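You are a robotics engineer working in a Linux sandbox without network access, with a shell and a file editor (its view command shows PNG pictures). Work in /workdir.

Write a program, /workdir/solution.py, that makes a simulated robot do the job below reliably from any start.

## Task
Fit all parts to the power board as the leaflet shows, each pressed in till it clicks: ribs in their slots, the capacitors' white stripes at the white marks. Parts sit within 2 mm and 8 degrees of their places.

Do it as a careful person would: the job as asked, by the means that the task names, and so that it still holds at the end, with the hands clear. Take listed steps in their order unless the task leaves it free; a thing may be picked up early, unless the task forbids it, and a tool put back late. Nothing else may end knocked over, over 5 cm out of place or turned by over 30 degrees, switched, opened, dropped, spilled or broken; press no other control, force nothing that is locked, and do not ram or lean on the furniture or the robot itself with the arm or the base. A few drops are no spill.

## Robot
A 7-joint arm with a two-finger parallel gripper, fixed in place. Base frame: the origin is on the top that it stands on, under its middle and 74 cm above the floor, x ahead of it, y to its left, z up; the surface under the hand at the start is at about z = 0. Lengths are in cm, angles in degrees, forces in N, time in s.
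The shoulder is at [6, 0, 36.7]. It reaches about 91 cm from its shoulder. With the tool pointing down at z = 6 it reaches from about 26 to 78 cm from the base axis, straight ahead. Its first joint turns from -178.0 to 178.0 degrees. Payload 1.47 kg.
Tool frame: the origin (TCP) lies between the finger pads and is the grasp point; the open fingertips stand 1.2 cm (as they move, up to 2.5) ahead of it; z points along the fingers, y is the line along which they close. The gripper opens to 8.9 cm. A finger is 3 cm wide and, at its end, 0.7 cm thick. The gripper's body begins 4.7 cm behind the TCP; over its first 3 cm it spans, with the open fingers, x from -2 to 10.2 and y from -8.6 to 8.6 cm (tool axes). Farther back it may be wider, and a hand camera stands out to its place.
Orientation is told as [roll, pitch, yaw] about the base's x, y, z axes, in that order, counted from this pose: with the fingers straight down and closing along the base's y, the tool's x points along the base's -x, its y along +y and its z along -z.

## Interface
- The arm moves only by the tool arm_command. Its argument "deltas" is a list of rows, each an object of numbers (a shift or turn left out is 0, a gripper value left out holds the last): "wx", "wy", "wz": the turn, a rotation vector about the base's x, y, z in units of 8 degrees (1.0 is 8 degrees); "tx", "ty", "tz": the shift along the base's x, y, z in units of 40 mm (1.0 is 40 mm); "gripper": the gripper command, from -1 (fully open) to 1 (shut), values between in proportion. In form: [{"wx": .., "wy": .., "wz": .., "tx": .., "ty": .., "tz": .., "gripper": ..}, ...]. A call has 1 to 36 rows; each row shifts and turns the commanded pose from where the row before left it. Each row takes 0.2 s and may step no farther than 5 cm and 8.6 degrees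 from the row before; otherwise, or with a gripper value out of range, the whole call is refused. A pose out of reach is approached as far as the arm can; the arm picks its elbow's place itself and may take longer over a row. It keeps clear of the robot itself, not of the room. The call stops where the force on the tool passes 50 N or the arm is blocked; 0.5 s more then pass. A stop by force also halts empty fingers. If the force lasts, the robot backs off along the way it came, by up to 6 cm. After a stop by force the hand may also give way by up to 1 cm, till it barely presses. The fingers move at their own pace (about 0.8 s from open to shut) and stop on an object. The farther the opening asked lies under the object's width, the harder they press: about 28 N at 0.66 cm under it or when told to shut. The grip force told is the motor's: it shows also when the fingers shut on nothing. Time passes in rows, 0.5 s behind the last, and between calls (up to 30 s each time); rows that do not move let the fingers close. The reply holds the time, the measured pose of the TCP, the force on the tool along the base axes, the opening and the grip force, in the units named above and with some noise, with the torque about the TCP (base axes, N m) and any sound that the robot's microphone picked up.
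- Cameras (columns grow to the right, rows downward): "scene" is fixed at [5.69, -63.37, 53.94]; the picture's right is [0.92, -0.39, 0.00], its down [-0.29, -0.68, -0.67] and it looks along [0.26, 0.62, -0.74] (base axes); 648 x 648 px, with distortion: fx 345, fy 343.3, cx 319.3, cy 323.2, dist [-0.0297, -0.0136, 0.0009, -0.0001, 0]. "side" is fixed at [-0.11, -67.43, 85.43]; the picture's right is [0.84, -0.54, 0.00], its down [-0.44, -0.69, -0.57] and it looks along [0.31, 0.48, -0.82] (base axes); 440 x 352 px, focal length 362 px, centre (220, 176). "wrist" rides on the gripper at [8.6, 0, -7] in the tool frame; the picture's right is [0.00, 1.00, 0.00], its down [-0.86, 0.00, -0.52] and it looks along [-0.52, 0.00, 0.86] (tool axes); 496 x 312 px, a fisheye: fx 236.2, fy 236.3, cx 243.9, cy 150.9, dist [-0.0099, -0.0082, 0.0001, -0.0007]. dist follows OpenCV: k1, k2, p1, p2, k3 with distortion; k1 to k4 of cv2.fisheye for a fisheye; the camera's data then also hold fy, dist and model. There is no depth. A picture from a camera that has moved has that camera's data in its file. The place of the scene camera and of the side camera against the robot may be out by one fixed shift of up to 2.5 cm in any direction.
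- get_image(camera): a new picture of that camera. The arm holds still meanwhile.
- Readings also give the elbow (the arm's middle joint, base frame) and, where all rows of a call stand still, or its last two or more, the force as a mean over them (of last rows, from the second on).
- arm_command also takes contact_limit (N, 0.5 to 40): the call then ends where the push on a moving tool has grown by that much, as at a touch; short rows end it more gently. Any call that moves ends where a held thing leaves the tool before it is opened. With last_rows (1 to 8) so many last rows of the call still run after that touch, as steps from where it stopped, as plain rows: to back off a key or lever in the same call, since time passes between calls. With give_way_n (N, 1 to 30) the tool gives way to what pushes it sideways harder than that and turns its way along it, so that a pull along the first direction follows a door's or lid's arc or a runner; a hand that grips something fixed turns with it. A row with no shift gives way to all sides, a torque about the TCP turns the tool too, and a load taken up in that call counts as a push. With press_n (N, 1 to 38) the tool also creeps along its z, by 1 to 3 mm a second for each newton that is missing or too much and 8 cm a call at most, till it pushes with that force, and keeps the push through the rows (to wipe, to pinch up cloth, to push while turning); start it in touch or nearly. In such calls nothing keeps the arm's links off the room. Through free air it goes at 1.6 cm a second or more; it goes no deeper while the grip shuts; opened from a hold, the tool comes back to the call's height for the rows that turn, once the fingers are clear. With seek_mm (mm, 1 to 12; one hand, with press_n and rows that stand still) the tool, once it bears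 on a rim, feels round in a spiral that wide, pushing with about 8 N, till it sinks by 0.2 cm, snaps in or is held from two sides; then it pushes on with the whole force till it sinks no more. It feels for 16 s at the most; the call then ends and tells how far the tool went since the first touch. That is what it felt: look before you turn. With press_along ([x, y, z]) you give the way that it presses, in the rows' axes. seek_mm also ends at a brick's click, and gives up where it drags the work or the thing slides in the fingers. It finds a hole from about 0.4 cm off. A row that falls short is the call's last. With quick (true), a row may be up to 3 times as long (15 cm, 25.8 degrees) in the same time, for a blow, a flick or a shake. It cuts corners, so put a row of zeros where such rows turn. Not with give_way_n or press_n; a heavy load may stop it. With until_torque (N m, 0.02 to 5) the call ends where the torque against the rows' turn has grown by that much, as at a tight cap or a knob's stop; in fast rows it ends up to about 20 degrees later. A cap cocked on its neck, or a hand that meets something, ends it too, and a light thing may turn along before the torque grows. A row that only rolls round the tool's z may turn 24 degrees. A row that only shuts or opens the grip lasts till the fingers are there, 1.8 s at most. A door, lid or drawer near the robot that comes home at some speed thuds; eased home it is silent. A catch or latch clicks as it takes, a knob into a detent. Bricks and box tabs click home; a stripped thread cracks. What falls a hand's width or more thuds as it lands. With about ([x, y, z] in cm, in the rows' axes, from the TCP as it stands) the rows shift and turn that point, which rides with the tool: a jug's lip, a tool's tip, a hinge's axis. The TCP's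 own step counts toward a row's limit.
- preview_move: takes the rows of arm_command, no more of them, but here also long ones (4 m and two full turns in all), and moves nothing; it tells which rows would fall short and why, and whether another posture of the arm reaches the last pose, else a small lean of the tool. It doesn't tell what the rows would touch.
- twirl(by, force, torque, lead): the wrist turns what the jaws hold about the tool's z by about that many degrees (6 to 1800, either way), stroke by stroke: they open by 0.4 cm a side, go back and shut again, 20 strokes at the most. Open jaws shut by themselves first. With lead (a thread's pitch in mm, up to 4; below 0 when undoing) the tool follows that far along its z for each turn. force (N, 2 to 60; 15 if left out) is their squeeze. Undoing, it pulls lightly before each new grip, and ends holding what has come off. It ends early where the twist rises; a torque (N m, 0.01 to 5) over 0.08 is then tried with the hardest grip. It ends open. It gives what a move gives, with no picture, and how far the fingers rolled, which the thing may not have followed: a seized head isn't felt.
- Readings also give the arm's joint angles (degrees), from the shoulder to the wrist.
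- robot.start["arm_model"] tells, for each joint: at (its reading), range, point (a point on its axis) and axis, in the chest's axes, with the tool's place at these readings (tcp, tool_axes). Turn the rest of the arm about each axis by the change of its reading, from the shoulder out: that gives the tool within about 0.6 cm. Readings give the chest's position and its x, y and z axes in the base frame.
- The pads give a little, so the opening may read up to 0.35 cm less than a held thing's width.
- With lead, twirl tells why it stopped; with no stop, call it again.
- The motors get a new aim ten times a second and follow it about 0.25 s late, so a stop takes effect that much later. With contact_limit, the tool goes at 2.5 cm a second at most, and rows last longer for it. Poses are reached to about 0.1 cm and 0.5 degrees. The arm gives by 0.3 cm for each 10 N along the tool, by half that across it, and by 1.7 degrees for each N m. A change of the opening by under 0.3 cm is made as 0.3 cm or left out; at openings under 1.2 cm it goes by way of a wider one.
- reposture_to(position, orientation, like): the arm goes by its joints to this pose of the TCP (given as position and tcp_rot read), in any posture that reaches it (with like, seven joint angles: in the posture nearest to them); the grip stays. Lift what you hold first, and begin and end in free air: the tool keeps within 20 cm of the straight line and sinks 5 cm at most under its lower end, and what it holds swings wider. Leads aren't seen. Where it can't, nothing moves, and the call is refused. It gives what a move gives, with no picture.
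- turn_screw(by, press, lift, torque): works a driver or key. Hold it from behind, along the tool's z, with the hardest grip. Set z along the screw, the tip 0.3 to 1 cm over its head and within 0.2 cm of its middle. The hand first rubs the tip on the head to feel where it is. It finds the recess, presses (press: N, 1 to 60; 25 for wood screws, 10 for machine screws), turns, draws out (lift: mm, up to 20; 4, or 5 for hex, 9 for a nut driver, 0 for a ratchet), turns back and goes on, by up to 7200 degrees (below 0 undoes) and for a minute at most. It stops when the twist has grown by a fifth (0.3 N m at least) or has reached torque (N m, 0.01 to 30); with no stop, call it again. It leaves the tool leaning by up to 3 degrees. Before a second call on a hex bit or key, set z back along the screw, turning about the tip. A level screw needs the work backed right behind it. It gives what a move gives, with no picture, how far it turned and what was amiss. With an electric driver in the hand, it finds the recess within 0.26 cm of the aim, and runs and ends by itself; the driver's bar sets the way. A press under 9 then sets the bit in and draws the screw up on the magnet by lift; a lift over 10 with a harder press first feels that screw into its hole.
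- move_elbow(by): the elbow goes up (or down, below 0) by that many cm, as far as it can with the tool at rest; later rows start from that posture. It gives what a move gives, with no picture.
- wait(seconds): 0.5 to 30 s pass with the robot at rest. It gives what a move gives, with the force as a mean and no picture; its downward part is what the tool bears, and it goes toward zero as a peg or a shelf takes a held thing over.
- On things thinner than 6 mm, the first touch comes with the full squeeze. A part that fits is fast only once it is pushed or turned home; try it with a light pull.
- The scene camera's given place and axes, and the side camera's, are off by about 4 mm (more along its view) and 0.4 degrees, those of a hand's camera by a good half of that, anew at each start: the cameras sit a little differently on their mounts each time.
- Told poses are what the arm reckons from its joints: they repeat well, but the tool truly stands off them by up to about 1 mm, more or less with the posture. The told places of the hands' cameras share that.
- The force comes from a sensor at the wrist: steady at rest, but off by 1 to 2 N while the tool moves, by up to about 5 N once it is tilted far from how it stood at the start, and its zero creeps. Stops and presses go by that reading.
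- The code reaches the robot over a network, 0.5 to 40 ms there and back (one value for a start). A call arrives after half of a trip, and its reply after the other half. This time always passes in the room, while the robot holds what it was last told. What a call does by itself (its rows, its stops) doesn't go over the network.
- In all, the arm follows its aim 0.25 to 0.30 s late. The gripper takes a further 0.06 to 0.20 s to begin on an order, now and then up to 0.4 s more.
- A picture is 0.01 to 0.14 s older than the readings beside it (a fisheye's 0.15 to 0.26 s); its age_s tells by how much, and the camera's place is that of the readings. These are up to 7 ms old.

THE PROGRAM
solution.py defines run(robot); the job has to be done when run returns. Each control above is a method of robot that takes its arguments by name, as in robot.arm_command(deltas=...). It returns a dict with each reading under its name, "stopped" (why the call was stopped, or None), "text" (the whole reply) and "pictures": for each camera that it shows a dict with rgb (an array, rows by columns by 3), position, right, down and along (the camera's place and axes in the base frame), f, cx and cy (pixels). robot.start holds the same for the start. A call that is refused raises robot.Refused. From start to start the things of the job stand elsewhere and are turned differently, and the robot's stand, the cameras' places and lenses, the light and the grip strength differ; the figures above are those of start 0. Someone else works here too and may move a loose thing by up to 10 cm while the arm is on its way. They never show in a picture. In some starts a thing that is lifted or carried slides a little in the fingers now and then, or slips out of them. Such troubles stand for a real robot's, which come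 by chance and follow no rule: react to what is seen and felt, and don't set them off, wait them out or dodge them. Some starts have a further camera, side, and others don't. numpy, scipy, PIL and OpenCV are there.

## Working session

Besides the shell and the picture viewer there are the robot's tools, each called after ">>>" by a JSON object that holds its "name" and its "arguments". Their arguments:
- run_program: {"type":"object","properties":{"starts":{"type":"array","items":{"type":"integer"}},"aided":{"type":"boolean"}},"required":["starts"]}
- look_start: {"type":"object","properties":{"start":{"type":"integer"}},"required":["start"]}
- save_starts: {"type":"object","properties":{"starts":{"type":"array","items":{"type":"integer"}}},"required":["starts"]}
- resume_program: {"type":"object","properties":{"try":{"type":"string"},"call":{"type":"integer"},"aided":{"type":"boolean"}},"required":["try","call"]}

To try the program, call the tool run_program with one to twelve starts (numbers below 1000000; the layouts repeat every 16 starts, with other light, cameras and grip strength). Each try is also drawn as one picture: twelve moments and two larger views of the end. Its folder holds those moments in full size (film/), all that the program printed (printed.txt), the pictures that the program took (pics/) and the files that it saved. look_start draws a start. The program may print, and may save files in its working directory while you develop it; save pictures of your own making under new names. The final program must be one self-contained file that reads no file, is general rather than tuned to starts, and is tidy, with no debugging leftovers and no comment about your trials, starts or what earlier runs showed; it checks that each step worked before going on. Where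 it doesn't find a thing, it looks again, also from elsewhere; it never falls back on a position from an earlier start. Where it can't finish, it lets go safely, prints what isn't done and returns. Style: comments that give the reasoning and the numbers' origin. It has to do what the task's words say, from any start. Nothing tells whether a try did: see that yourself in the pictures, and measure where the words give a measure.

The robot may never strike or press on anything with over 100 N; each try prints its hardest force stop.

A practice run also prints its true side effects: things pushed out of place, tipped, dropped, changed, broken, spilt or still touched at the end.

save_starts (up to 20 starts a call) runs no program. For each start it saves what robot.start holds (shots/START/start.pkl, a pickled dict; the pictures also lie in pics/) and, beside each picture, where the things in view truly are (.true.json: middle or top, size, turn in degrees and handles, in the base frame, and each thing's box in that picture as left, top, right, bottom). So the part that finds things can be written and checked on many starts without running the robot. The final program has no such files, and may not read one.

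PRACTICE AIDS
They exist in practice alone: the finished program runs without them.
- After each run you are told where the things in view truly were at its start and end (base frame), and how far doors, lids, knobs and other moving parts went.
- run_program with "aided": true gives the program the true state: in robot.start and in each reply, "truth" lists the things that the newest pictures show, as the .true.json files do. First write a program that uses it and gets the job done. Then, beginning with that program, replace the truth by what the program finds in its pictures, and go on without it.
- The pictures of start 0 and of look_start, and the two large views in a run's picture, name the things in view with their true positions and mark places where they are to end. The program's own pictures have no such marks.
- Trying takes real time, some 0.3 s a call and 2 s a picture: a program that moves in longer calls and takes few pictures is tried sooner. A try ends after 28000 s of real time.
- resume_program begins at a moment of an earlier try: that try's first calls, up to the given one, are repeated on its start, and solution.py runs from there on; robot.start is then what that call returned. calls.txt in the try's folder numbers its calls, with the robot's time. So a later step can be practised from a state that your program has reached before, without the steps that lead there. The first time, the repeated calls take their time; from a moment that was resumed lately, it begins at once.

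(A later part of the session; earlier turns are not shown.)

>>> {"name": "run_program", "arguments": {"starts": [76,77,78,79,80,81,82,83,84,85,86,87], "aided": false}}

```text
start 76: the program ran to its end; ended at 1492 s after 936 calls; force stops 0; side effects: none; picture: runs/027_start76/film.png
truly, at the start (base frame, cm): capacitor middle [15.1, 56.3, 1.5], turned 73.0 degrees; capacitor middle [23.6, 45.2, 1.5], turned 41.0 degrees; capacitor middle [22.8, 37.6, 2.1], turned 49.0 degrees; capacitor middle [14.1, 30.2, 3.4], turned -20.0 degrees; ring choke middle [25.8, 14.8, 0.9], turned -171.0 degrees; relay middle [34.4, 21.2, 1.3], turned -179.0 degrees; relay middle [23.9, 31.2, 1.7], turned -21.0 degrees; control card middle [64.6, 32.5, 3.2], turned 4.0 degrees; driver card middle [58.2, 32.1, 3.2], turned 4.0 degrees; orange fuse middle [58.5, 27.6, 2.6], turned 4.0 degrees; orange fuse middle [65.2, 24.1, 2.6], turned 4.0 degrees; yellow fuse middle [64.9, 28.1, 2.6], turned 4.0 degrees; orange fuse middle [58.8, 23.6, 2.6], turned 4.0 degrees; short terminal block middle [57.0, 15.6, 1.4], turned 175.0 degrees; long terminal block middle [72.8, 27.0, 0.8], turned 105.0 degrees; kitting block middle [15.2, 32.8, 1.3], turned 0.0 degrees
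truly, at the end (base frame, cm): capacitor middle [34.0, 38.9, 4.9], turned 0.0 degrees; capacitor middle [42.4, 38.9, 4.9], turned 0.0 degrees; capacitor middle [38.2, 38.9, 4.9], turned 1.0 degrees; capacitor middle [29.8, 38.9, 4.9], turned 0.0 degrees; ring choke middle [47.6, 38.9, 4.8], turned -180.0 degrees; relay middle [30.2, 34.0, 4.3], turned 0.0 degrees; relay middle [34.6, 34.0, 4.3], turned 0.0 degrees; control card middle [40.4, 34.0, 4.8], turned 0.0 degrees; driver card middle [47.0, 34.0, 4.7], turned 0.0 degrees; orange fuse middle [34.6, 28.2, 4.1], turned 0.0 degrees; orange fuse middle [29.8, 28.2, 4.1], turned 0.0 degrees; yellow fuse middle [34.6, 30.9, 4.1], turned 1.0 degrees; orange fuse middle [29.8, 30.9, 4.2], turned 0.0 degrees; short terminal block middle [41.2, 29.8, 3.9], turned 0.0 degrees; long terminal block middle [47.0, 29.8, 3.9], turned 0.0 degrees; power board leaflet middle [46.4, 55.0, 13.3], turned 2.0 degrees
END fitted 15 troubles 5 sim 1492 real 1845

start 77: the program ran to its end; ended at 1485 s after 992 calls; force stops 0; side effects: none; picture: runs/027_start77/film.png
truly, at the start (base frame, cm): capacitor middle [61.0, -32.1, 3.4], turned -162.0 degrees; capacitor middle [63.0, -44.3, 1.5], turned -101.0 degrees; capacitor middle [50.8, -39.5, 1.5], turned -132.0 degrees; capacitor middle [61.3, -25.9, 3.4], turned 148.0 degrees; ring choke middle [71.0, -36.3, 0.9], turned -88.0 degrees; relay middle [71.6, -9.0, 1.3], turned 11.0 degrees; relay middle [76.4, -16.0, 1.3], turned 108.0 degrees; control card middle [5.2, -36.4, 3.2], turned -175.0 degrees; driver card middle [11.6, -35.9, 3.2], turned -175.0 degrees; orange fuse middle [11.2, -31.5, 2.6], turned -175.0 degrees; orange fuse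 middle [4.5, -28.0, 2.6], turned -175.0 degrees; yellow fuse middle [4.8, -32.0, 2.6], turned -175.0 degrees; orange fuse middle [10.8, -27.5, 2.6], turned -175.0 degrees; short terminal block middle [32.0, -14.5, 0.8], turned 42.0 degrees; long terminal block middle [16.1, -7.9, 0.8], turned -103.0 degrees; kitting block middle [57.1, -25.7, 1.3], turned 178.0 degrees
truly, at the end (base frame, cm): capacitor middle [45.2, -33.9, 4.9], turned -177.0 degrees; capacitor middle [32.6, -33.9, 4.9], turned -177.0 degrees; capacitor middle [36.8, -33.9, 4.9], turned -178.0 degrees; capacitor middle [41.0, -33.9, 4.9], turned -180.0 degrees; ring choke middle [27.4, -33.9, 4.8], turned 0.0 degrees; relay middle [44.8, -29.0, 4.3], turned 179.0 degrees; relay middle [40.4, -29.0, 4.3], turned -180.0 degrees; control card middle [34.6, -29.0, 4.7], turned 180.0 degrees; driver card middle [28.0, -29.0, 4.7], turned 180.0 degrees; orange fuse middle [45.2, -25.9, 4.1], turned 1.0 degrees; orange fuse middle [45.2, -23.2, 4.1], turned -180.0 degrees; yellow fuse middle [40.4, -25.9, 4.1], turned 0.0 degrees; orange fuse middle [40.4, -23.2, 4.2], turned 0.0 degrees; short terminal block middle [33.8, -24.8, 3.9], turned 180.0 degrees; long terminal block middle [28.0, -24.8, 3.9], turned 180.0 degrees; power board leaflet middle [36.0, -53.2, 13.3], turned -180.0 degrees
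END fitted 15 troubles 3 sim 1485 real 1740

start 78: the program ran to its end; ended at 1419 s after 925 calls; force stops 0; side effects: none; picture: runs/027_start78/film.png
truly, at the start (base frame, cm): capacitor middle [59.0, -57.6, 1.5], turned -27.0 degrees; capacitor middle [57.9, -51.0, 1.5], turned -86.0 degrees; capacitor middle [51.5, -42.0, 1.5], turned 178.0 degrees; capacitor middle [72.7, -20.4, 1.5], turned -10.0 degrees; ring choke middle [31.2, -24.0, 0.9], turned -74.0 degrees; relay middle [60.2, -13.4, 1.3], turned 39.0 degrees; relay middle [54.1, -10.3, 1.3], turned 154.0 degrees; control card middle [11.8, -33.1, 3.2], turned 179.0 degrees; driver card middle [18.2, -33.3, 3.2], turned 179.0 degrees; orange fuse middle [18.3, -28.8, 2.6], turned 179.0 degrees; orange fuse middle [12.0, -24.7, 2.6], turned 179.0 degrees; yellow fuse middle [11.9, -28.7, 2.6], turned 179.0 degrees; orange fuse middle [18.4, -24.9, 2.6], turned 179.0 degrees; short terminal block middle [28.0, -16.0, 0.8], turned -173.0 degrees; long terminal block middle [17.1, -37.6, 1.3], turned 154.0 degrees; kitting block middle [59.8, -32.8, 1.3], turned -180.0 degrees
truly, at the end (base frame, cm): capacitor middle [32.6, -38.9, 4.9], turned -179.0 degrees; capacitor middle [41.0, -38.9, 4.9], turned -179.0 degrees; capacitor middle [36.8, -38.9, 4.9], turned 178.0 degrees; capacitor middle [45.2, -38.8, 4.9], turned -178.0 degrees; ring choke middle [27.4, -38.9, 4.8], turned 0.0 degrees; relay middle [40.4, -34.1, 4.3], turned 180.0 degrees; relay middle [44.8, -34.1, 4.3], turned 180.0 degrees; control card middle [34.6, -34.0, 4.7], turned 180.0 degrees; driver card middle [28.0, -34.0, 4.7], turned -180.0 degrees; orange fuse middle [45.2, -30.9, 4.2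], turned 0.0 degrees; orange fuse middle [40.4, -28.2, 4.1], turned 180.0 degrees; yellow fuse middle [40.4, -30.9, 4.2], turned 0.0 degrees; orange fuse middle [45.2, -28.2, 4.1], turned -1.0 degrees; short terminal block middle [33.8, -29.8, 3.9], turned -180.0 degrees; long terminal block middle [28.0, -29.8, 3.9], turned 179.0 degrees; kitting block middle [59.9, -32.7, 1.3], turned -179.0 degrees
END fitted 15 troubles 0 sim 1419 real 1673

start 79: the program ran to its end; ended at 1536 s after 1000 calls; force stops 0; side effects: none; picture: runs/027_start79/film.png
truly, at the start (base frame, cm): capacitor middle [65.8, -52.0, 1.5], turned 67.0 degrees; capacitor middle [59.8, -39.0, 3.4], turned 125.0 degrees; capacitor middle [51.2, -38.6, 1.5], turned 0.0 degrees; capacitor middle [70.5, -28.7, 1.5], turned 169.0 degrees; ring choke middle [30.7, -20.0, 0.9], turned 38.0 degrees; relay middle [47.1, -10.9, 1.3], turned 22.0 degrees; relay middle [47.8, -21.4, 1.3], turned -127.0 degrees; control card middle [5.7, -38.8, 3.2], turned 171.0 degrees; driver card middle [12.0, -39.8, 3.2], turned 171.0 degrees; orange fuse middle [12.7, -35.4, 2.6], turned 171.0 degrees; orange fuse middle [7.0, -30.5, 2.6], turned 171.0 degrees; yellow fuse middle [6.4, -34.4, 2.6], turned 171.0 degrees; orange fuse middle [13.3, -31.4, 2.6], turned 171.0 degrees; short terminal block middle [15.0, -23.9, 1.5], turned 147.0 degrees; long terminal block middle [23.0, -44.1, 1.1], turned -179.0 degrees; kitting block middle [9.8, -32.9, 1.4], turned 171.0 degrees
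truly, at the end (base frame, cm): capacitor middle [32.6, -38.9, 4.9], turned -177.0 degrees; capacitor middle [45.2, -38.9, 4.9], turned -178.0 degrees; capacitor middle [36.8, -38.9, 4.9], turned 180.0 degrees; capacitor middle [41.0, -38.9, 4.9], turned 180.0 degrees; ring choke middle [27.4, -38.9, 4.8], turned 180.0 degrees; relay middle [44.8, -34.1, 4.3], turned 180.0 degrees; relay middle [40.4, -34.1, 4.3], turned -180.0 degrees; control card middle [34.6, -34.0, 4.7], turned 180.0 degrees; driver card middle [28.0, -34.0, 4.7], turned -180.0 degrees; orange fuse middle [45.2, -30.9, 4.1], turned -180.0 degrees; orange fuse middle [40.4, -28.2, 4.2], turned 0.0 degrees; yellow fuse middle [40.4, -30.9, 4.1], turned 0.0 degrees; orange fuse middle [45.2, -28.2, 4.1], turned 0.0 degrees; short terminal block middle [33.8, -29.8, 3.9], turned -180.0 degrees; long terminal block middle [28.0, -29.8, 3.9], turned 180.0 degrees; power board leaflet middle [37.0, -56.8, 13.3], turned -180.0 degrees
END fitted 15 troubles 1 sim 1536 real 1812

start 80: the program ran to its end; ended at 1431 s after 944 calls; force stops 0; side effects: none; picture: runs/027_start80/film.png
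truly, at the start (base frame, cm): capacitor middle [31.8, 11.7, 1.5], turned 72.0 degrees; capacitor middle [45.6, -7.7, 1.5], turned 94.0 degrees; capacitor middle [39.0, -9.4, 3.4], turned -15.0 degrees; capacitor middle [41.2, 4.7, 1.5], turned 167.0 degrees; ring choke middle [53.8, 0.9, 0.9], turned -88.0 degrees; relay middle [12.4, -24.4, 1.3], turned -110.0 degrees; relay middle [27.9, -13.9, 1.8], turned -102.0 degrees; control card middle [26.6, -59.8, 3.2], turned -120.0 degrees; driver card middle [29.8, -54.3, 3.2], turned -120.0 degrees; orange fuse middle [26.0, -52.0, 2.6], turned -120.0 degrees; orange fuse middle [19.3, -55.6, 2.6], turned -120.0 degrees; yellow fuse middle [22.8, -57.6, 2.6], turned -120.0 degrees; orange fuse middle [22.6, -50.0, 2.6], turned -120.0 degrees; short terminal block middle [44.1, -38.3, 1.1], turned 140.0 degrees; long terminal block middle [16.8, -32.1, 0.8], turned 107.0 degrees; power board leaflet middle [58.2, -29.0, 13.3], turned -90.0 degrees
truly, at the end (base frame, cm): capacitor middle [38.9, -24.0, 4.9], turned -91.0 degrees; capacitor middle [38.9, -28.2, 4.9], turned -90.0 degrees; capacitor middle [38.9, -19.8, 4.9], turned -92.0 degrees; capacitor middle [38.9, -32.4, 4.9], turned -90.0 degrees; ring choke middle [38.9, -37.6, 4.8], turned 90.0 degrees; relay middle [34.0, -20.2, 4.3], turned -90.0 degrees; relay middle [34.0, -24.6, 4.3], turned -90.0 degrees; control card middle [34.0, -30.4, 4.7], turned -90.0 degrees; driver card middle [34.0, -37.0, 4.7], turned -90.0 degrees; orange fuse middle [30.9, -19.8, 4.2], turned 90.0 degrees; orange fuse middle [28.2, -19.8, 4.1], turned 90.0 degrees; yellow fuse middle [30.9, -24.6, 4.1], turned -91.0 degrees; orange fuse middle [28.2, -24.6, 4.1],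 turned -90.0 degrees; short terminal block middle [29.8, -31.2, 3.9], turned -90.0 degrees; long terminal block middle [29.8, -37.0, 3.9], turned -90.0 degrees; power board leaflet middle [58.2, -29.0, 13.3], turned -90.0 degrees
END fitted 15 troubles 0 sim 1431 real 1676

start 81: the program ran to its end; ended at 2240 s after 1409 calls; force stops 0; side effects: none; picture: runs/027_start81/film.png
truly, at the start (base frame, cm): capacitor middle [54.4, -17.1, 1.5], turned -5.0 degrees; capacitor middle [48.6, 0.7, 1.5], turned -70.0 degrees; capacitor middle [42.7, -18.3, 1.5], turned 123.0 degrees; capacitor middle [46.9, 5.3, 1.5], turned 160.0 degrees; ring choke middle [30.1, 5.1, 1.4], turned -157.0 degrees; relay middle [23.6, -5.3, 1.3], turned -45.0 degrees; relay middle [56.5, -6.0, 1.3], turned 100.0 degrees; control card middle [12.1, -47.9, 3.2], turned -112.0 degrees; driver card middle [14.6, -42.0, 3.2], turned -112.0 degrees; orange fuse middle [10.5, -40.3, 2.6], turned -112.0 degrees; orange fuse middle [4.3, -44.7, 2.6], turned -112.0 degrees; yellow fuse middle [8.0, -46.2, 2.6], turned -112.0 degrees; orange fuse middle [6.8, -38.8, 2.6], turned -112.0 degrees; short terminal block middle [10.9, -15.2, 0.8], turned 11.0 degrees; long terminal block middle [27.6, -34.6, 1.1], turned -131.0 degrees; power board leaflet middle [41.8, -40.4, 13.3], turned -135.0 degrees
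truly, at the end (base frame, cm): capacitor middle [25.8, -29.2, 4.9], turned -135.0 degrees; capacitor middle [34.7, -20.3, 4.9], turned -135.0 degrees; capacitor middle [28.8, -26.2, 4.9], turned -135.0 degrees; capacitor middle [31.7, -23.2, 4.9], turned -135.0 degrees; ring choke middle [22.1, -32.9, 4.8], turned 45.0 degrees; relay middle [27.8, -20.2, 4.3], turned -135.0 degrees; relay middle [31.0, -17.1, 4.3], turned -134.0 degrees; control card middle [23.8, -24.3, 4.7], turned -135.0 degrees; driver card middle [19.1, -29.0, 4.7], turned -135.0 degrees; orange fuse middle [27.1, -12.7, 4.2], turned -135.0 degrees; orange fuse middle [29.0, -14.6, 4.2], turned 45.0 degrees; yellow fuse middle [25.7, -18.0, 4.2], turned 45.0 degrees; orange fuse middle [23.7, -16.1, 4.2], turned 45.0 degrees; short terminal block middle [20.2, -21.9, 3.9], turned -135.0 degrees; long terminal block middle [16.1, -26.0, 3.9], turned -135.0 degrees; power board leaflet middle [41.8, -40.4, 13.3], turned -135.0 degrees
END fitted 15 troubles 8 sim 2240 real 2360

start 82: the program ran to its end; ended at 1558 s after 1008 calls; force stops 0; side effects: tr leaflet was pushed out of place; picture: runs/027_start82/film.png
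truly, at the start (base frame, cm): capacitor middle [65.6, -43.0, 1.5], turned 20.0 degrees; capacitor middle [48.6, -51.8, 1.5], turned -178.0 degrees; capacitor middle [48.6, -47.0, 1.5], turned -125.0 degrees; capacitor middle [54.2, -17.5, 1.5], turned 87.0 degrees; ring choke middle [63.4, -51.9, 0.9], turned -81.0 degrees; relay middle [36.1, -24.6, 1.6], turned 81.0 degrees; relay middle [35.5, -15.0, 1.3], turned -170.0 degrees; control card middle [-1.1, -30.2, 3.2], turned 153.0 degrees; driver card middle [4.7, -33.1, 3.2], turned 153.0 degrees; orange fuse middle [6.7, -29.2, 2.6], turned 153.0 degrees; orange fuse middle [2.8, -22.7, 2.6], turned 153.0 degrees; yellow fuse middle [0.9, -26.3, 2.6], turned 153.0 degrees; orange fuse middle [8.5, -25.6, 2.6], turned 153.0 degrees; short terminal block middle [-3.4, -24.9, 1.3], turned -99.0 degrees; long terminal block middle [22.2, -18.5, 0.8], turned -92.0 degrees; kitting block middle [54.8, -32.8, 1.3], turned 180.0 degrees
truly, at the end (base frame, cm): capacitor middle [36.0, -38.9, 4.9], turned 179.0 degrees; capacitor middle [27.6, -38.9, 4.9], turned -180.0 degrees; capacitor middle [40.2, -38.9, 4.9], turned -179.0 degrees; capacitor middle [31.8, -38.9, 4.9], turned 180.0 degrees; ring choke middle [22.4, -38.9, 4.8], turned 0.0 degrees; relay middle [35.4, -34.1, 4.3], turned -180.0 degrees; relay middle [39.8, -34.1, 4.3], turned 180.0 degrees; control card middle [29.6, -34.0, 4.7], turned 180.0 degrees; driver card middle [23.0, -34.0, 4.7], turned 180.0 degrees; orange fuse middle [40.2, -30.9, 4.1], turned 0.0 degrees; orange fuse middle [35.4, -28.2, 4.1], turned 0.0 degrees; yellow fuse middle [35.4, -30.9, 4.1], turned 0.0 degrees; orange fuse middle [40.2, -28.2, 4.1], turned -180.0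 degrees; short terminal block middle [28.8, -29.8, 3.9], turned 180.0 degrees; long terminal block middle [23.0, -29.8, 3.9], turned 180.0 degrees; power board leaflet middle [20.8, -53.9, 13.3], turned 172.0 degrees
END fitted 15 troubles 0 sim 1558 real 1785

start 83: the program ran to its end; ended at 1488 s after 945 calls; force stops 0; side effects: none; picture: runs/027_start83/film.png
truly, at the start (base frame, cm): capacitor middle [30.6, 76.3, 1.5], turned 61.0 degrees; capacitor middle [50.3, 67.6, 1.5], turned -11.0 degrees; capacitor middle [39.7, 62.9, 1.5], turned 93.0 degrees; capacitor middle [19.5, 65.7, 3.4], turned -94.0 degrees; ring choke middle [44.8, 51.5, 0.9], turned -22.0 degrees; relay middle [22.0, 57.6, 3.0], turned 40.0 degrees; relay middle [24.3, 47.6, 1.6], turned 153.0 degrees; control card middle [32.0, 13.7, 3.2], turned -90.0 degrees; driver card middle [32.0, 20.1, 3.2], turned -90.0 degrees; orange fuse middle [27.6, 20.1, 2.6], turned -90.0 degrees; orange fuse middle [23.6, 13.7, 2.6], turned -90.0 degrees; yellow fuse middle [27.6, 13.7, 2.6], turned -90.0 degrees; orange fuse middle [23.6, 20.1, 2.6], turned -90.0 degrees; short terminal block middle [18.3, 29.2, 0.8], turned -63.0 degrees; long terminal block middle [21.3, 37.6, 0.8], turned -114.0 degrees; kitting block middle [21.4, 61.9, 1.3], turned -64.0 degrees
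truly, at the end (base frame, cm): capacitor middle [38.9, 46.0, 4.9], turned -88.0 degrees; capacitor middle [38.9, 37.6, 4.9], turned -89.0 degrees; capacitor middle [38.9, 41.8, 5.0], turned -91.0 degrees; capacitor middle [38.9, 50.2, 4.9], turned -89.0 degrees; ring choke middle [38.9, 32.4, 4.8], turned 90.0 degrees; relay middle [34.0, 49.8, 4.3], turned -90.0 degrees; relay middle [34.0, 45.4, 4.3], turned -90.0 degrees; control card middle [34.0, 39.6, 4.7], turned -90.0 degrees; driver card middle [34.0, 33.0, 4.7], turned -90.0 degrees; orange fuse middle [30.9, 50.2, 4.1], turned 90.0 degrees; orange fuse middle [28.2, 45.4, 4.1], turned 89.0 degrees; yellow fuse middle [30.9, 45.4, 4.1], turned 90.0 degrees; orange fuse middle [28.2, 50.2, 4.1], turned 90.0 degrees; short terminal block middle [29.8, 38.8, 3.9], turned -90.0 degrees; long terminal block middle [29.8, 33.0, 3.9], turned -90.0 degrees; power board leaflet middle [58.2, 41.0, 13.3], turned -90.0 degrees
END fitted 15 troubles 2 sim 1488 real 1852

start 84: the program ran to its end; ended at 1661 s after 1066 calls; force stops 0; side effects: none; picture: runs/027_start84/film.png
truly, at the start (base frame, cm): capacitor middle [67.6, -45.0, 1.5], turned 167.0 degrees; capacitor middle [54.8, -39.0, 3.4], turned 125.0 degrees; capacitor middle [47.0, -40.1, 2.2], turned 77.0 degrees; capacitor middle [59.0, -32.8, 3.4], turned 150.0 degrees; ring choke middle [38.6, -17.8, 0.9], turned -180.0 degrees; relay middle [69.2, -33.2, 1.3], turned -43.0 degrees; relay middle [45.5, -18.4, 1.3], turned -137.0 degrees; control card middle [-0.8, -41.2, 3.2], turned 164.0 degrees; driver card middle [5.4, -43.0, 3.2], turned 164.0 degrees; orange fuse middle [6.6, -38.8, 2.6], turned 164.0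 degrees; orange fuse middle [1.6, -33.1, 2.6], turned 164.0 degrees; yellow fuse middle [0.5, -37.0, 2.6], turned 164.0 degrees; orange fuse middle [7.8, -34.9, 2.6], turned 164.0 degrees; short terminal block middle [23.7, -24.7, 0.8], turned -89.0 degrees; long terminal block middle [26.4, -44.8, 0.8], turned -73.0 degrees; power board leaflet middle [31.0, -58.2, 13.3], turned 180.0 degrees
truly, at the end (base frame, cm): capacitor middle [31.8, -38.9, 4.9], turned -180.0 degrees; capacitor middle [36.0, -38.9, 4.9], turned -179.0 degrees; capacitor middle [27.6, -38.9, 4.9], turned 180.0 degrees; capacitor middle [40.2, -38.9, 4.9], turned 178.0 degrees; ring choke middle [22.4, -38.9, 4.8], turned 180.0 degrees; relay middle [35.4, -34.0, 4.3], turned -180.0 degrees; relay middle [39.8, -34.0, 4.3], turned -180.0 degrees; control card middle [29.6, -34.0, 4.7], turned -180.0 degrees; driver card middle [23.0, -34.0, 4.7], turned -179.0 degrees; orange fuse middle [40.2, -30.9, 4.1], turned 180.0 degrees; orange fuse middle [35.4, -28.2, 4.1], turned 0.0 degrees; yellow fuse middle [35.4, -30.9, 4.1], turned -180.0 degrees; orange fuse middle [40.2, -28.2, 4.1], turned 0.0 degrees; short terminal block middle [28.8, -29.8, 3.9], turned 180.0 degrees; long terminal block middle [23.0, -29.8, 3.9], turned 180.0 degrees; power board leaflet middle [31.0, -58.2, 13.3], turned 180.0 degrees
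END fitted 15 troubles 3 sim 1661 real 1973

start 85: the program ran to its end; ended at 1523 s after 977 calls; force stops 0; side effects: none; picture: runs/027_start85/film.png
truly, at the start (base frame, cm): capacitor middle [80.5, 29.2, 1.5], turned -56.0 degrees; capacitor middle [73.6, 24.8, 1.5], turned 71.0 degrees; capacitor middle [60.3, 22.7, 3.4], turned -58.0 degrees; capacitor middle [71.5, 38.6, 1.5], turned 6.0 degrees; ring choke middle [55.3, 17.4, 1.2], turned 57.0 degrees; relay middle [32.0, 10.7, 1.3], turned 101.0 degrees; relay middle [38.9, 25.5, 1.3], turned 171.0 degrees; control card middle [29.4, -18.4, 3.2], turned -126.0 degrees; driver card middle [33.2, -13.2, 3.2], turned -126.0 degrees; orange fuse middle [29.5, -10.6, 2.6], turned -126.0 degrees; orange fuse middle [22.6, -13.5, 2.6], turned -126.0 degrees; yellow fuse middle [25.8, -15.8, 2.6], turned -126.0 degrees; orange fuse middle [26.3, -8.3, 2.6], turned -126.0 degrees; short terminal block middle [29.1, 15.9, 0.8], turned -26.0 degrees; long terminal block middle [26.6, 1.0, 0.8], turned -8.0 degrees; power board leaflet middle [59.3, -12.2, 13.3], turned -130.0 degrees
truly, at the end (base frame, cm): capacitor middle [47.0, -0.9, 4.9], turned -136.0 degrees; capacitor middle [52.9, 5.0, 4.9], turned -135.0 degrees; capacitor middle [55.9, 8.0, 4.9], turned -136.0 degrees; capacitor middle [49.9, 2.1, 4.9], turned -132.0 degrees; ring choke middle [43.3, -4.6, 4.8], turned -135.0 degrees; relay middle [52.2, 11.2, 4.3], turned -136.0 degrees; relay middle [49.1, 8.0, 4.3], turned -135.0 degrees; control card middle [45.0, 3.9, 4.7], turned -135.0 degrees; driver card middle [40.3, -0.7, 4.8], turned -135.0 degrees; orange fuse middle [50.3, 13.6, 4.1], turned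 46.0 degrees; orange fuse middle [45.0, 12.1, 4.2], turned 45.0 degrees; yellow fuse middle [46.9, 10.2, 4.1], turned 45.0 degrees; orange fuse middle [48.3, 15.5, 4.1], turned -135.0 degrees; short terminal block middle [41.4, 6.3, 3.9], turned -135.0 degrees; long terminal block middle [37.3, 2.2, 3.9], turned -135.0 degrees; power board leaflet middle [59.3, -12.2, 13.3], turned -130.0 degrees
END fitted 15 troubles 0 sim 1523 real 1832

start 86: the program ran to its end; ended at 1660 s after 1090 calls; force stops 0; side effects: none; picture: runs/027_start86/film.png
truly, at the start (base frame, cm): capacitor middle [71.7, -44.4, 1.5], turned 17.0 degrees; capacitor middle [66.1, -50.9, 1.5], turned -19.0 degrees; capacitor middle [53.4, -45.5, 1.5], turned -71.0 degrees; capacitor middle [76.5, -32.4, 1.5], turned -45.0 degrees; ring choke middle [54.4, -22.7, 1.5], turned -147.0 degrees; relay middle [65.9, -21.7, 1.6], turned 12.0 degrees; relay middle [44.5, -20.7, 1.3], turned -83.0 degrees; control card middle [10.8, -30.5, 3.2], turned -153.0 degrees; driver card middle [16.5, -27.7, 3.2], turned -153.0 degrees; orange fuse middle [14.5, -23.7, 2.6], turned -153.0 degrees; orange fuse middle [7.0, -23.0, 2.6], turned -153.0 degrees; yellow fuse middle [8.8, -26.6, 2.6], turned -153.0 degrees; orange fuse middle [12.7, -20.1, 2.6], turned -153.0 degrees; short terminal block middle [17.1, -31.3, 1.4], turned 79.0 degrees; long terminal block middle [4.2, -56.7, 0.8], turned -5.0 degrees; kitting block middle [59.8, -32.8, 1.3], turned -180.0 degrees
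truly, at the end (base frame, cm): capacitor middle [36.8, -38.9, 4.9], turned -179.0 degrees; capacitor middle [32.6, -38.9, 4.9], turned 180.0 degrees; capacitor middle [41.0, -38.9, 5.0], turned -180.0 degrees; capacitor middle [45.2, -38.9, 4.9], turned -179.0 degrees; ring choke middle [27.4, -38.9, 4.8], turned 0.0 degrees; relay middle [44.8, -34.0, 4.3], turned -180.0 degrees; relay middle [40.4, -34.0, 4.3], turned -179.0 degrees; control card middle [34.6, -34.0, 4.8], turned -180.0 degrees; driver card middle [28.0, -34.0, 4.7], turned -180.0 degrees; orange fuse middle [45.2, -30.9, 4.1], turned 0.0 degrees; orange fuse middle [45.2, -28.2, 4.1], turned -180.0 degrees; yellow fuse middle [40.4, -30.9, 4.1], turned 0.0 degrees; orange fuse middle [40.4, -28.2, 4.1], turned 0.0 degrees; short terminal block middle [33.8, -29.8, 3.9], turned -180.0 degrees; long terminal block middle [28.0, -29.8, 3.9], turned -180.0 degrees; power board leaflet middle [37.2, -57.1, 13.3], turned -180.0 degrees
END fitted 15 troubles 2 sim 1660 real 1917

start 87: the program ran to its end; ended at 1609 s after 1006 calls; force stops 1, the hardest at 62 N; side effects: none; picture: runs/027_start87/film.png
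truly, at the start (base frame, cm): capacitor middle [61.9, -54.2, 1.5], turned 148.0 degrees; capacitor middle [56.6, -47.3, 1.5], turned -171.0 degrees; capacitor middle [47.3, -45.0, 1.5], turned -34.0 degrees; capacitor middle [71.7, -31.2, 1.5], turned -15.0 degrees; ring choke middle [64.7, -41.2, 0.9], turned -173.0 degrees; relay middle [65.8, -18.5, 1.3], turned 2.0 degrees; relay middle [55.0, -19.9, 1.3], turned -87.0 degrees; control card middle [-1.3, -33.8, 3.2], turned 162.0 degrees; driver card middle [4.8, -35.8, 3.2], turned 162.0 degrees; orange fuse middle [6.2, -31.5, 2.6], turned 162.0 degrees; orange fuse middle [1.3, -25.8, 2.6], turned 162.0 degrees; yellow fuse middle [0.1, -29.6, 2.6], turned 162.0 degrees; orange fuse middle [7.4, -27.7, 2.6], turned 162.0 degrees; short terminal block middle [20.3, -44.6, 0.8], turned 163.0 degrees; long terminal block middle [12.4, -27.7, 1.3], turned 94.0 degrees; power board leaflet middle [31.0, -58.2, 13.3], turned 180.0 degrees
truly, at the end (base frame, cm): capacitor middle [31.8, -38.9, 4.9], turned -177.0 degrees; capacitor middle [27.6, -38.9, 4.9], turned -176.0 degrees; capacitor middle [40.2, -38.9, 4.9], turned -179.0 degrees; capacitor middle [36.0, -38.9, 4.9], turned -179.0 degrees; ring choke middle [22.4, -38.9, 4.8], turned 0.0 degrees; relay middle [35.4, -34.0, 4.3], turned 179.0 degrees; relay middle [39.8, -34.1, 4.3], turned 180.0 degrees; control card middle [29.6, -34.0, 4.7], turned 179.0 degrees; driver card middle [23.0, -34.0, 4.7], turned 180.0 degrees; orange fuse middle [40.2, -30.9, 4.2], turned -1.0 degrees; orange fuse middle [35.4, -28.2, 4.1], turned -1.0 degrees; yellow fuse middle [35.4, -30.9, 4.1], turned -1.0 degrees; orange fuse middle [40.2, -28.2, 4.1], turned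 -1.0 degrees; short terminal block middle [28.8, -29.8, 3.9], turned 179.0 degrees; long terminal block middle [23.0, -29.8, 3.9], turned 179.0 degrees; power board leaflet middle [31.0, -58.2, 13.3], turned 180.0 degrees
END fitted 15 troubles 1 sim 1609 real 1906
```

```bash
cd /workdir; grep -n -E "SURVEY|STOP|!!|heard" runs/027_start82/log.txt | grep -v snap | cut -c1-420 | head -20; echo ----; grep -n -B8 -A8 "STOP" runs/027_start87/log.txt | cut -c1-260 | head -60; cat dev/lg.py
```

```text
1: 110 SURVEY #15 mount [-0.    0.03  0.14][-0.3 -0.1  0.1] ['[ 30.96 -34.02   0.  ][  0.   -0.2 180. ]', '[  4.7  -25.85  -0.  ][  0.    0.  152.7]', '[ 54.78 -32.74  -0.  ][  0.    0.  179.7]'] leaf ['[ 20.54 -60.42  13.25][  0.   0. 172.]', '[-41.15 -77.91  13.25][  0.   0. 180.]'] ['dri', 'con', 'sho', 'ora', 'yel', 'ora', 'ora', 'sho?'] real 282
291:1558 !! All parts are fitted.
----
65- 463 EXAMINE [ 55. -39.   3.] #49-52 capac  []
66- 463 TAKE capacitor at [ 55. -39.   3.] cost 1.0 w 2.9 mg 0.60 lean 0->0 board FINAL
67- 469   hover #53 moved [-0.    0.02  0.  ] 
68- 474   took w 2.99 grip 28
69- 487   hold #54 sh 0.39 e 0.82 tip 1 gain 0.98 d [-0.05 -0.04  0.  ]  
70- 487   socket d [0.   0.04] e 0.61
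71- 492   touch f [0. 0. 1.] off [ 0.04 -0.05  1.14] 
72- 494   press f [-1.  2. 10.] off [0.05 0.08 0.63] 
73: 503    STOP stopped in row 2: the force on the tool passed its limit at 62 N (the readings are from after the stop); the c _fill2/fill/insert/bear_down/follow/follow
74- 504   bear  9@0.79 15@0.76 22@0.65 27@0.61 27@0.28 27@0.03 1@-0.16 1@-0.16 side N 4 drift 0.04 rot 0.7
75- 504   let go at [ 31.72 -38.93   4.58] f [0. 0. 1.]
76- 516     heard: snap
77- 517   bear TIP 7@0.64 14@0.63 17@0.40 0@0.41 side N 1 drift 0.13 rot 0.5
78- 518   press_home capacitor True
79- 523   stripe #55 turned 2.3 
80- 523 SOCKET 3 capacitor real 836
81- 534 EXAMINE [ 57. -47.   2.] #56-58 capac  []
from t_util import *
from fake import Fake
KN={k.name:k for k in KINDS}
_c={}
def L(run):
    if run not in _c: _c[run]=pickle.load(open('/workdir/runs/%s/log.pkl'%run,'rb'))
    return _c[run]
def view(run,n,mount=None):
    tag,p,reply,truth,st=L(run)[n]; p=dict(p); p['rgb']=cv2.imdecode(p['rgb'],1)
    v=View(p,st['mount'] if mount is None else mount,st['gain']); w=reply['gripper_width']
    v.hand=moved(finger_solids(w,w)+bulk_solids(w)[:5],st['tool']); v.tag,v.truth,v.st,v.reply,v.n=tag,truth,st,reply,n
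    return v
_r=None
def bench(run,n):
    st=L(run)[n][4]; r=Fake(0,st['joints']); a=Arm(r); e=Eye(a); b=Bench(a,e); e.gain,e.mount=st['gain'],st['mount']
    a.tool=a.aim=st['tool']; a.width=L(run)[n][2]['gripper_width']
    b.places={f:st['places'][f.name] for f in(BOARD,RING_BLOCK,CARD_BLOCK) if f.name in st['places']}
    b.leaflets=[Solid(T,s.half,s.colour) for T,s in zip(st['leaflets'],LEAFLET*2)]; b.wall=[Solid(st['wall'],(110,4,45),WHITE)] if len(st['wall']) else []
    for name,T,sure,so in st['parts']:
        p=Part(KN[name],T,sure); p.socket=None if so is None else BOARD.sockets[so]; b.parts.append(p)
    for h,pl,s,real in st['blobs']:
        x=Blob(h,pl,s); x.real=real; b.blobs.append(x)
    t=[np.pad(x,(len(PLAN)-len(x))//2) for x in pickle.load(open('/workdir/runs/%s/table.pkl'%run,'rb'))]
    b.bare,b.table=t[:2]; b.clutter=t[2] if len(t)>2 else np.zeros(PLAN.shape[:2])
    return b
def near(v,kind,T):
    c=[t for t in v.truth if t['name']==kind.name]
    return min(c,key=lambda t:np.linalg.norm(T[:3,3]-t['centre'])) if c else None
def mid(kind,T): return carry(T,(0,.1*(kind.rib is not None),0))
def trueT(v,kind,T):
    "T with the true centre (and true yaw if upright)"
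    t=near(v,kind,T); R=T[:3,:3]
    if t['tilt']<=1:
        y=t['yaw']
        if kind.twofold and abs((heading(T[:3,0])-y+180)%360-180)>90: y+=180
        R=turn(Z,y)
    return pose(np.array(t['centre'])-R@(0,.1*(kind.rib is not None),0),R)
def crop(v,c,r=60,sc=3):
    u,w=v.project(c).astype(int); im=cv2.copyMakeBorder(v.image.clip(0,255).astype(np.uint8),r,r,r,r,0)[max(w,0):max(w,0)+2*r,max(u,0):max(u,0)+2*r,::-1]
    return cv2.resize(im,None,fx=sc,fy=sc,interpolation=cv2.INTER_CUBIC)
def M(ims,cols=2,sc=1): mont(ims,'/workdir/v/m.png',cols,sc)
```

View /workdir/runs/027_start82/film.png

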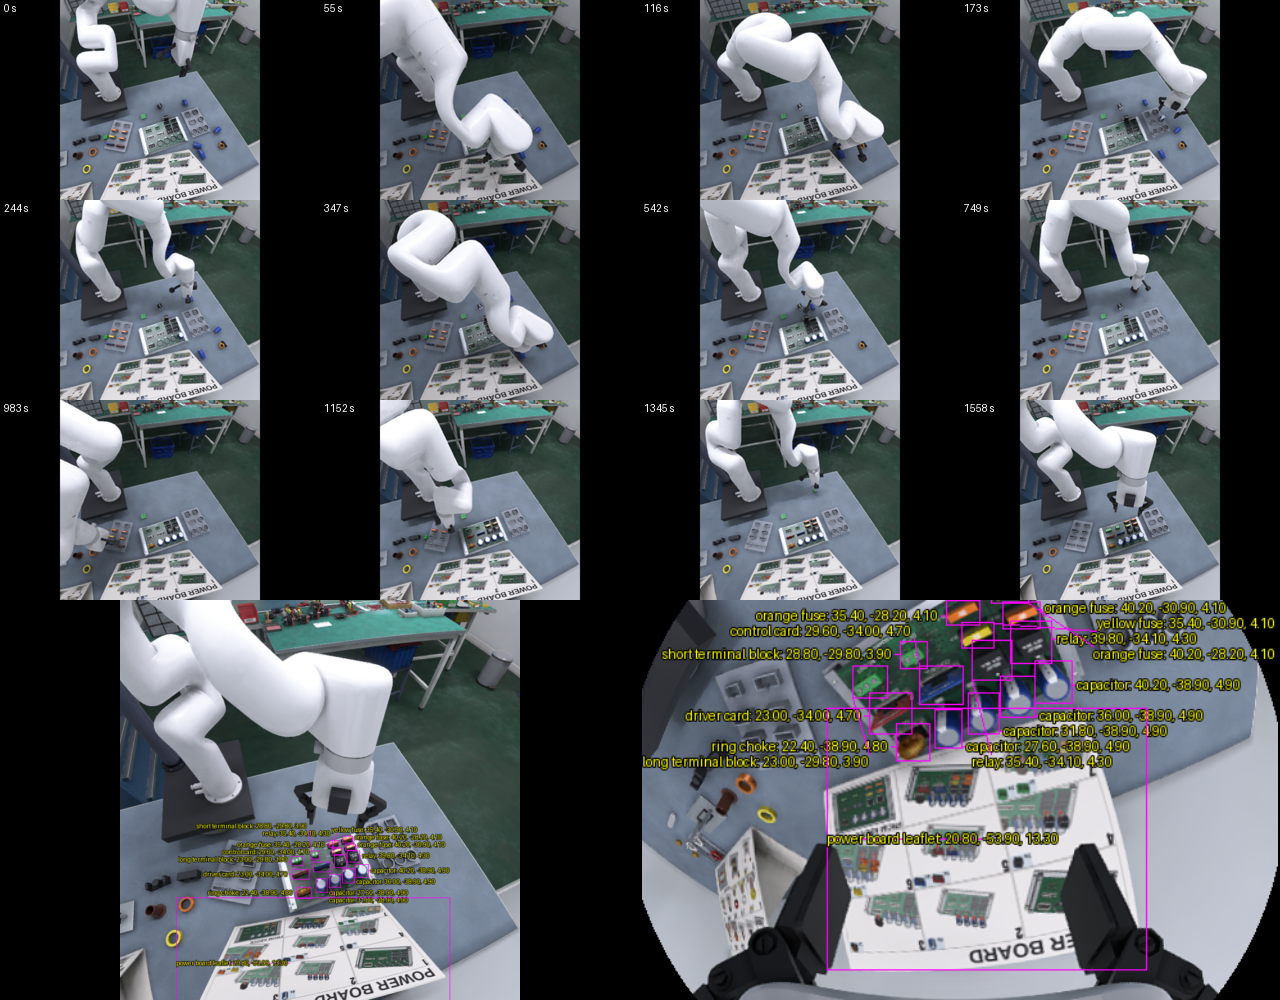

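```bash
cd /workdir; ls runs/027_start82/film; cat dev/src/40_find.py; awk '$1>=880 && $1<=1200' runs/027_start82/log.txt | grep -E "TAKE|EXAMINE|SOCKET" | cut -c1-200
```

```text
00_0s.png
01_55s.png
02_116s.png
03_173s.png
04_244s.png
05_347s.png
06_542s.png
07_749s.png
08_983s.png
09_1152s.png
10_1345s.png
11_1558s.png


# ------------------------------------------------------------------ finding fixtures

PLAN_CELL, PLAN_SPAN = 0.5, Room.SPAN
PLAN = np.stack(np.meshgrid(*[np.arange(-PLAN_SPAN, PLAN_SPAN, PLAN_CELL)] * 2, [0.0], indexing="ij"), -1)[:, :, 0]


def plan_cell(place):
    return tuple(np.clip((place[:2] + PLAN_SPAN) / PLAN_CELL, 0, len(PLAN) - 1).astype(int))


def plan_view(views, height):
    """The plane at a height as the views show it from above, and where any shows it."""
    points = PLAN + height * Z
    total, weights = 0, 1e-30
    for view in views:
        uv = view.project(points).astype(np.float32)
        seen = view.sample(view.open_sight(), points, False)
        away = view.T[:3, 3] - points
        weight = seen * (unit(away)[..., 2] * view.focal[0] / np.linalg.norm(away, axis=-1)) ** 8
        total = total + weight[..., None] * cv2.remap(blur(view.image, 0.8), uv, None, cv2.INTER_LINEAR)
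        weights = weights + weight
    seen = weights > 1e-6
    plan = (total / weights[..., None]).astype(np.float32)
    plan[~seen] = plan[seen].mean(0)
    return plan, seen


def table_gain(views, board):
    """The factors that bring the table's colour, the commonest round the board, to TABLE."""
    plan, seen = plan_view(views, 0)
    x, y, _ = np.moveaxis(carry(inverse(board), PLAN), -1, 0)
    colours = plan[seen & (np.abs(x) < 40) & (y > -25) & (y < 10) & ((np.abs(x) > 15) | (y < -10))]
    colour = np.median(colours, 0)
    for within in (0.2, 0.1, 0.06):
        ratio = np.log((colours + 1) / colour)
        alike = (np.ptp(ratio, axis=1) < within) & (np.abs(ratio.mean(1)) < 0.4)     # in light or shade
        colour = np.median(colours[alike], 0) if alike.any() else colour
    return views[0].gain * TABLE / colour


def bare_table(views):
    """Where the plan has the table's hue, in light or shade."""
    plan, seen = plan_view(views, 0)
    ratio = np.log((blur(plan, 1) + 1) / TABLE)
    return ~grow(~(seen & (np.ptp(ratio, axis=-1) < 0.12) & (np.abs(ratio.mean(-1) + 0.2) < 0.6)), 2)


def top_view(model, radius):
    """A model's colours from above, on the table, and where it or a rim round it lies."""
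    n = int(radius / PLAN_CELL)
    x, y = np.mgrid[-3 * n - 1:3 * n + 2, -3 * n - 1:3 * n + 2] * PLAN_CELL / 3
    drop, colours = np.full(x.shape, np.inf), np.tile(np.float32(TABLE), x.shape + (1,))
    for solid in model.solids:
        t, _ = solid.hit((x, y, 100.0), np.float32(-Z).reshape(3, 1, 1))
        colours[t < drop], drop = solid.colour, np.minimum(t, drop)
    return cv2.resize(colours, (2 * n + 1,) * 2, interpolation=cv2.INTER_AREA), grow(np.isfinite(drop)[1::3, 1::3], 3)


def best_places(model, plan, allowed, count):
    """The poses at which the model's top view is most like the plan view, with their likeness."""
    colours, region = top_view(model, 19)
    n, (i, j) = len(region) // 2, np.nonzero(allowed)
    window = np.s_[max(i.min() - n, 0):i.max() + n, max(j.min() - n, 0):j.max() + n]
    pattern, image = shade_and_hue(colours), shade_and_hue(plan[window])
    image = np.clip(image, pattern.min((0, 1)), pattern.max((0, 1)))    # or bright parts would rule
    pattern, found = (pattern - pattern[region].mean(0)) * region[..., None], []
    for yaw in range(0, 360, 4):
        spin = cv2.getRotationMatrix2D((n, n), yaw, 1)
        turned, mask = (cv2.warpAffine(np.float32(a), spin, region.shape) for a in (pattern, region))
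        cross = sum(cv2.filter2D(image[..., c], -1, turned[..., c]) for c in range(3))
        spread = cv2.filter2D(np.sum(image ** 2, -1), -1, mask)
        spread -= np.sum(cv2.filter2D(image, -1, mask) ** 2, -1) / mask.sum()
        # A faint likeness counts for less: the picture should vary about as much as the pattern.
        likeness = 2 * cross / (spread + np.sum(turned ** 2)) * allowed[window]
        at = np.unravel_index(likeness.argmax(), likeness.shape)
        found.append((likeness[at], pose(PLAN[window][at], yaw=yaw)))
    places = []
    for likeness, T in sorted(found, key=lambda f: -f[0]):
        if all(apart(T, other)[0] > 6 or apart(T, other)[1] > 40 for _, other in places):
            places.append((likeness, T))
    return places[:count]


def shade_and_hue(image):
    """Fine detail of brightness, and colour: what glare and shade change least."""
    r, g, b = np.moveaxis(np.log(image + 20), -1, 0)
    return np.dstack([g - 0.8 * blur(g, 4), 2 * (g - r), 2 * (b - g)])


FLAT = belief([100, 100, 0.02, 0.05, 0.05, 1000])       # what stands on the table


def fit_fixture(fixture, views, T, others=(), rounds=8):
    """Align a fixture; gives its fit and how well the details agree (a correlation)."""
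    matches = [Match(view, fixture, T, others, step=1 + (apart(view.T, T)[0] < 28), slack=1) for view in views]
    fit = align(matches, T, np.linspace(1, 0, rounds), (T, FLAT), edges_only=True)
    details = [m.details(fit.T, 2.3 if fixture is BOARD else 0.6) for m in matches]
    a, b = np.hstack([[model[inner].ravel(), picture[inner].ravel()] for model, picture, inner in details])
    return fit, a @ b / np.sqrt((a @ a + 1) * (b @ b + 1))


def find_fixture(fixture, views, allowed, others=()):
    """Where the views show a fixture best: its pose, likeness and agreement."""
    plan, seen = plan_view(views, fixture.sockets[0].floor[2, 3] + 0.4)
    found = [(None, 0, 0)]
    for likeness, T in best_places(fixture, plan, allowed & seen, 3) if np.any(allowed & seen) else ():
        nearest = sorted((v for v in views if v.inside(v.project(T[:3, 3]))), key=lambda v: apart(v.T, T)[0])
        for way in (T, T @ pose(yaw=180)):
            fit, agreement = fit_fixture(fixture, nearest[:2] or views, way, others)
            found.append((levelled(fit.T), likeness, agreement))
    return max(found, key=lambda f: f[1] + f[2])


# A leaflet is an A3 card that leans back by 27 degrees on a fold. Its origin is the middle
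# of its lower edge, with y to the back.
LEAFLET_FACE = pose(rotation=turn(X, 63.2))
LEAFLET = [box(21, (0, 29.7), (-0.3, 0), WHITE).placed(LEAFLET_FACE), box(21, (13, 19.3), (0, 26.5), WHITE)]


def find_leaflets(views, board):
    """The leaflets behind the board: white margins, with the table before and beside them."""
    along, up = np.linspace(-20, 20, 11), (1.5, 4, 6.5)
    inner = [(x, 0.9, 0) for x in along] + [(x, y, 0) for x in (-20.2, 20.2) for y in up]
    outer = [(x, -0.9, 0) for x in along] + [(x, y, 0) for x in (-21.9, 21.9) for y in up]
    points = carry(LEAFLET_FACE, inner + outer)
    whites = []
    for view in views:
        r, g, b = np.moveaxis(view.image, -1, 0)
        white = blur(np.clip((r - 155) / 25, 0, 1) * (r > 0.92 * b) * (r < 1.3 * b), 1.0)
        whites.append(np.where(view.open_sight(), white, np.nan))

    def scores(frame, places):
        poses = np.tile(frame, (len(places), 1, 1))
        poses[:, :3, 3] = carry(frame, places * [1, 1, 0])
        poses[:, :3, :3] = frame[:3, :3] @ turns(Z, places[:, 2])
        placed, total, count = carry_all(poses, points), 0, 0.5
        for view, white in zip(views, whites):
            contrast = np.subtract(*np.split(view.sample(white, placed), 2, axis=1))
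            total, count = total + np.nan_to_num(contrast), count + np.isfinite(contrast)
        return poses, np.mean(total / count, 1)

    def grid(*ranges):
        return np.stack(np.meshgrid(*ranges), -1).reshape(-1, 3)

    def refined(T):     # the lower margin fits as well when shifted along itself; only the sides tell
        for reach, steps in ((4, 7), (20, 41), (1, 7)):
            shifts = grid(np.linspace(-reach, reach, steps), np.linspace(-0.9, 0.9, 7), np.linspace(-3, 3, 7))
            poses, fine = scores(T, shifts)
            T = poses[fine.argmax()]
        return T, fine.max()

    places = grid(np.arange(-14, 85, 2.0), np.arange(6, 28, 1.0), np.arange(-24, 25, 4.0))
    (starts, rough), found = scores(board, places), []
    for _ in range(2):
        found.append(max(map(refined, starts[np.argsort(-rough)[:4]]), key=lambda leaflet: leaflet[1]))
        rough[across(starts[:, :3, 3], found[-1][0][:3, 3]) < 42] = -1
    return found
 897 SOCKET 6 relay real 1204
 897 TAKE relay at [ 36. -25.   2.] cost 11.7 w 2.8 mg 0.25 lean 31->60 table[ 44. -18.] up
 926 TAKE relay at [ 44. -18.   2.] cost 2.2 w 2.8 mg 0.60 lean 0->0 board FINAL
 969 SOCKET 7 control card real 1255
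 969 TAKE control card at [ -1. -30.   3.] cost 2.8 w 0.2 mg 0.60 lean 0->0 board FINAL
1006 SOCKET 8 driver card real 1289
1006 TAKE driver card at [  5. -33.   3.] cost 3.1 w 0.2 mg 0.60 lean 0->0 board FINAL
1033 SOCKET 9 yellow fuse real 1313
1033 TAKE yellow fuse at [  1. -26.   3.] cost 3.8 w 0.8 mg 0.60 lean 0->0 board FINAL
1082 SOCKET 10 orange fuse real 1354
1082 TAKE orange fuse at [  7. -29.   3.] cost 3.6 w 0.8 mg 0.60 lean 0->0 board FINAL
1125 SOCKET 11 orange fuse real 1393
1153 EXAMINE [  9. -25.   3.] #105-107 orang  []
1153 TAKE orange fuse at [  8. -26.   3.] cost 3.2 w 0.8 mg 0.60 lean 0->0 board FINAL
1196 SOCKET 12 orange fuse real 1448
1196 TAKE orange fuse at [  3. -23.   3.] cost 3.9 w 0.8 mg 0.60 lean 0->0 board FINAL
```

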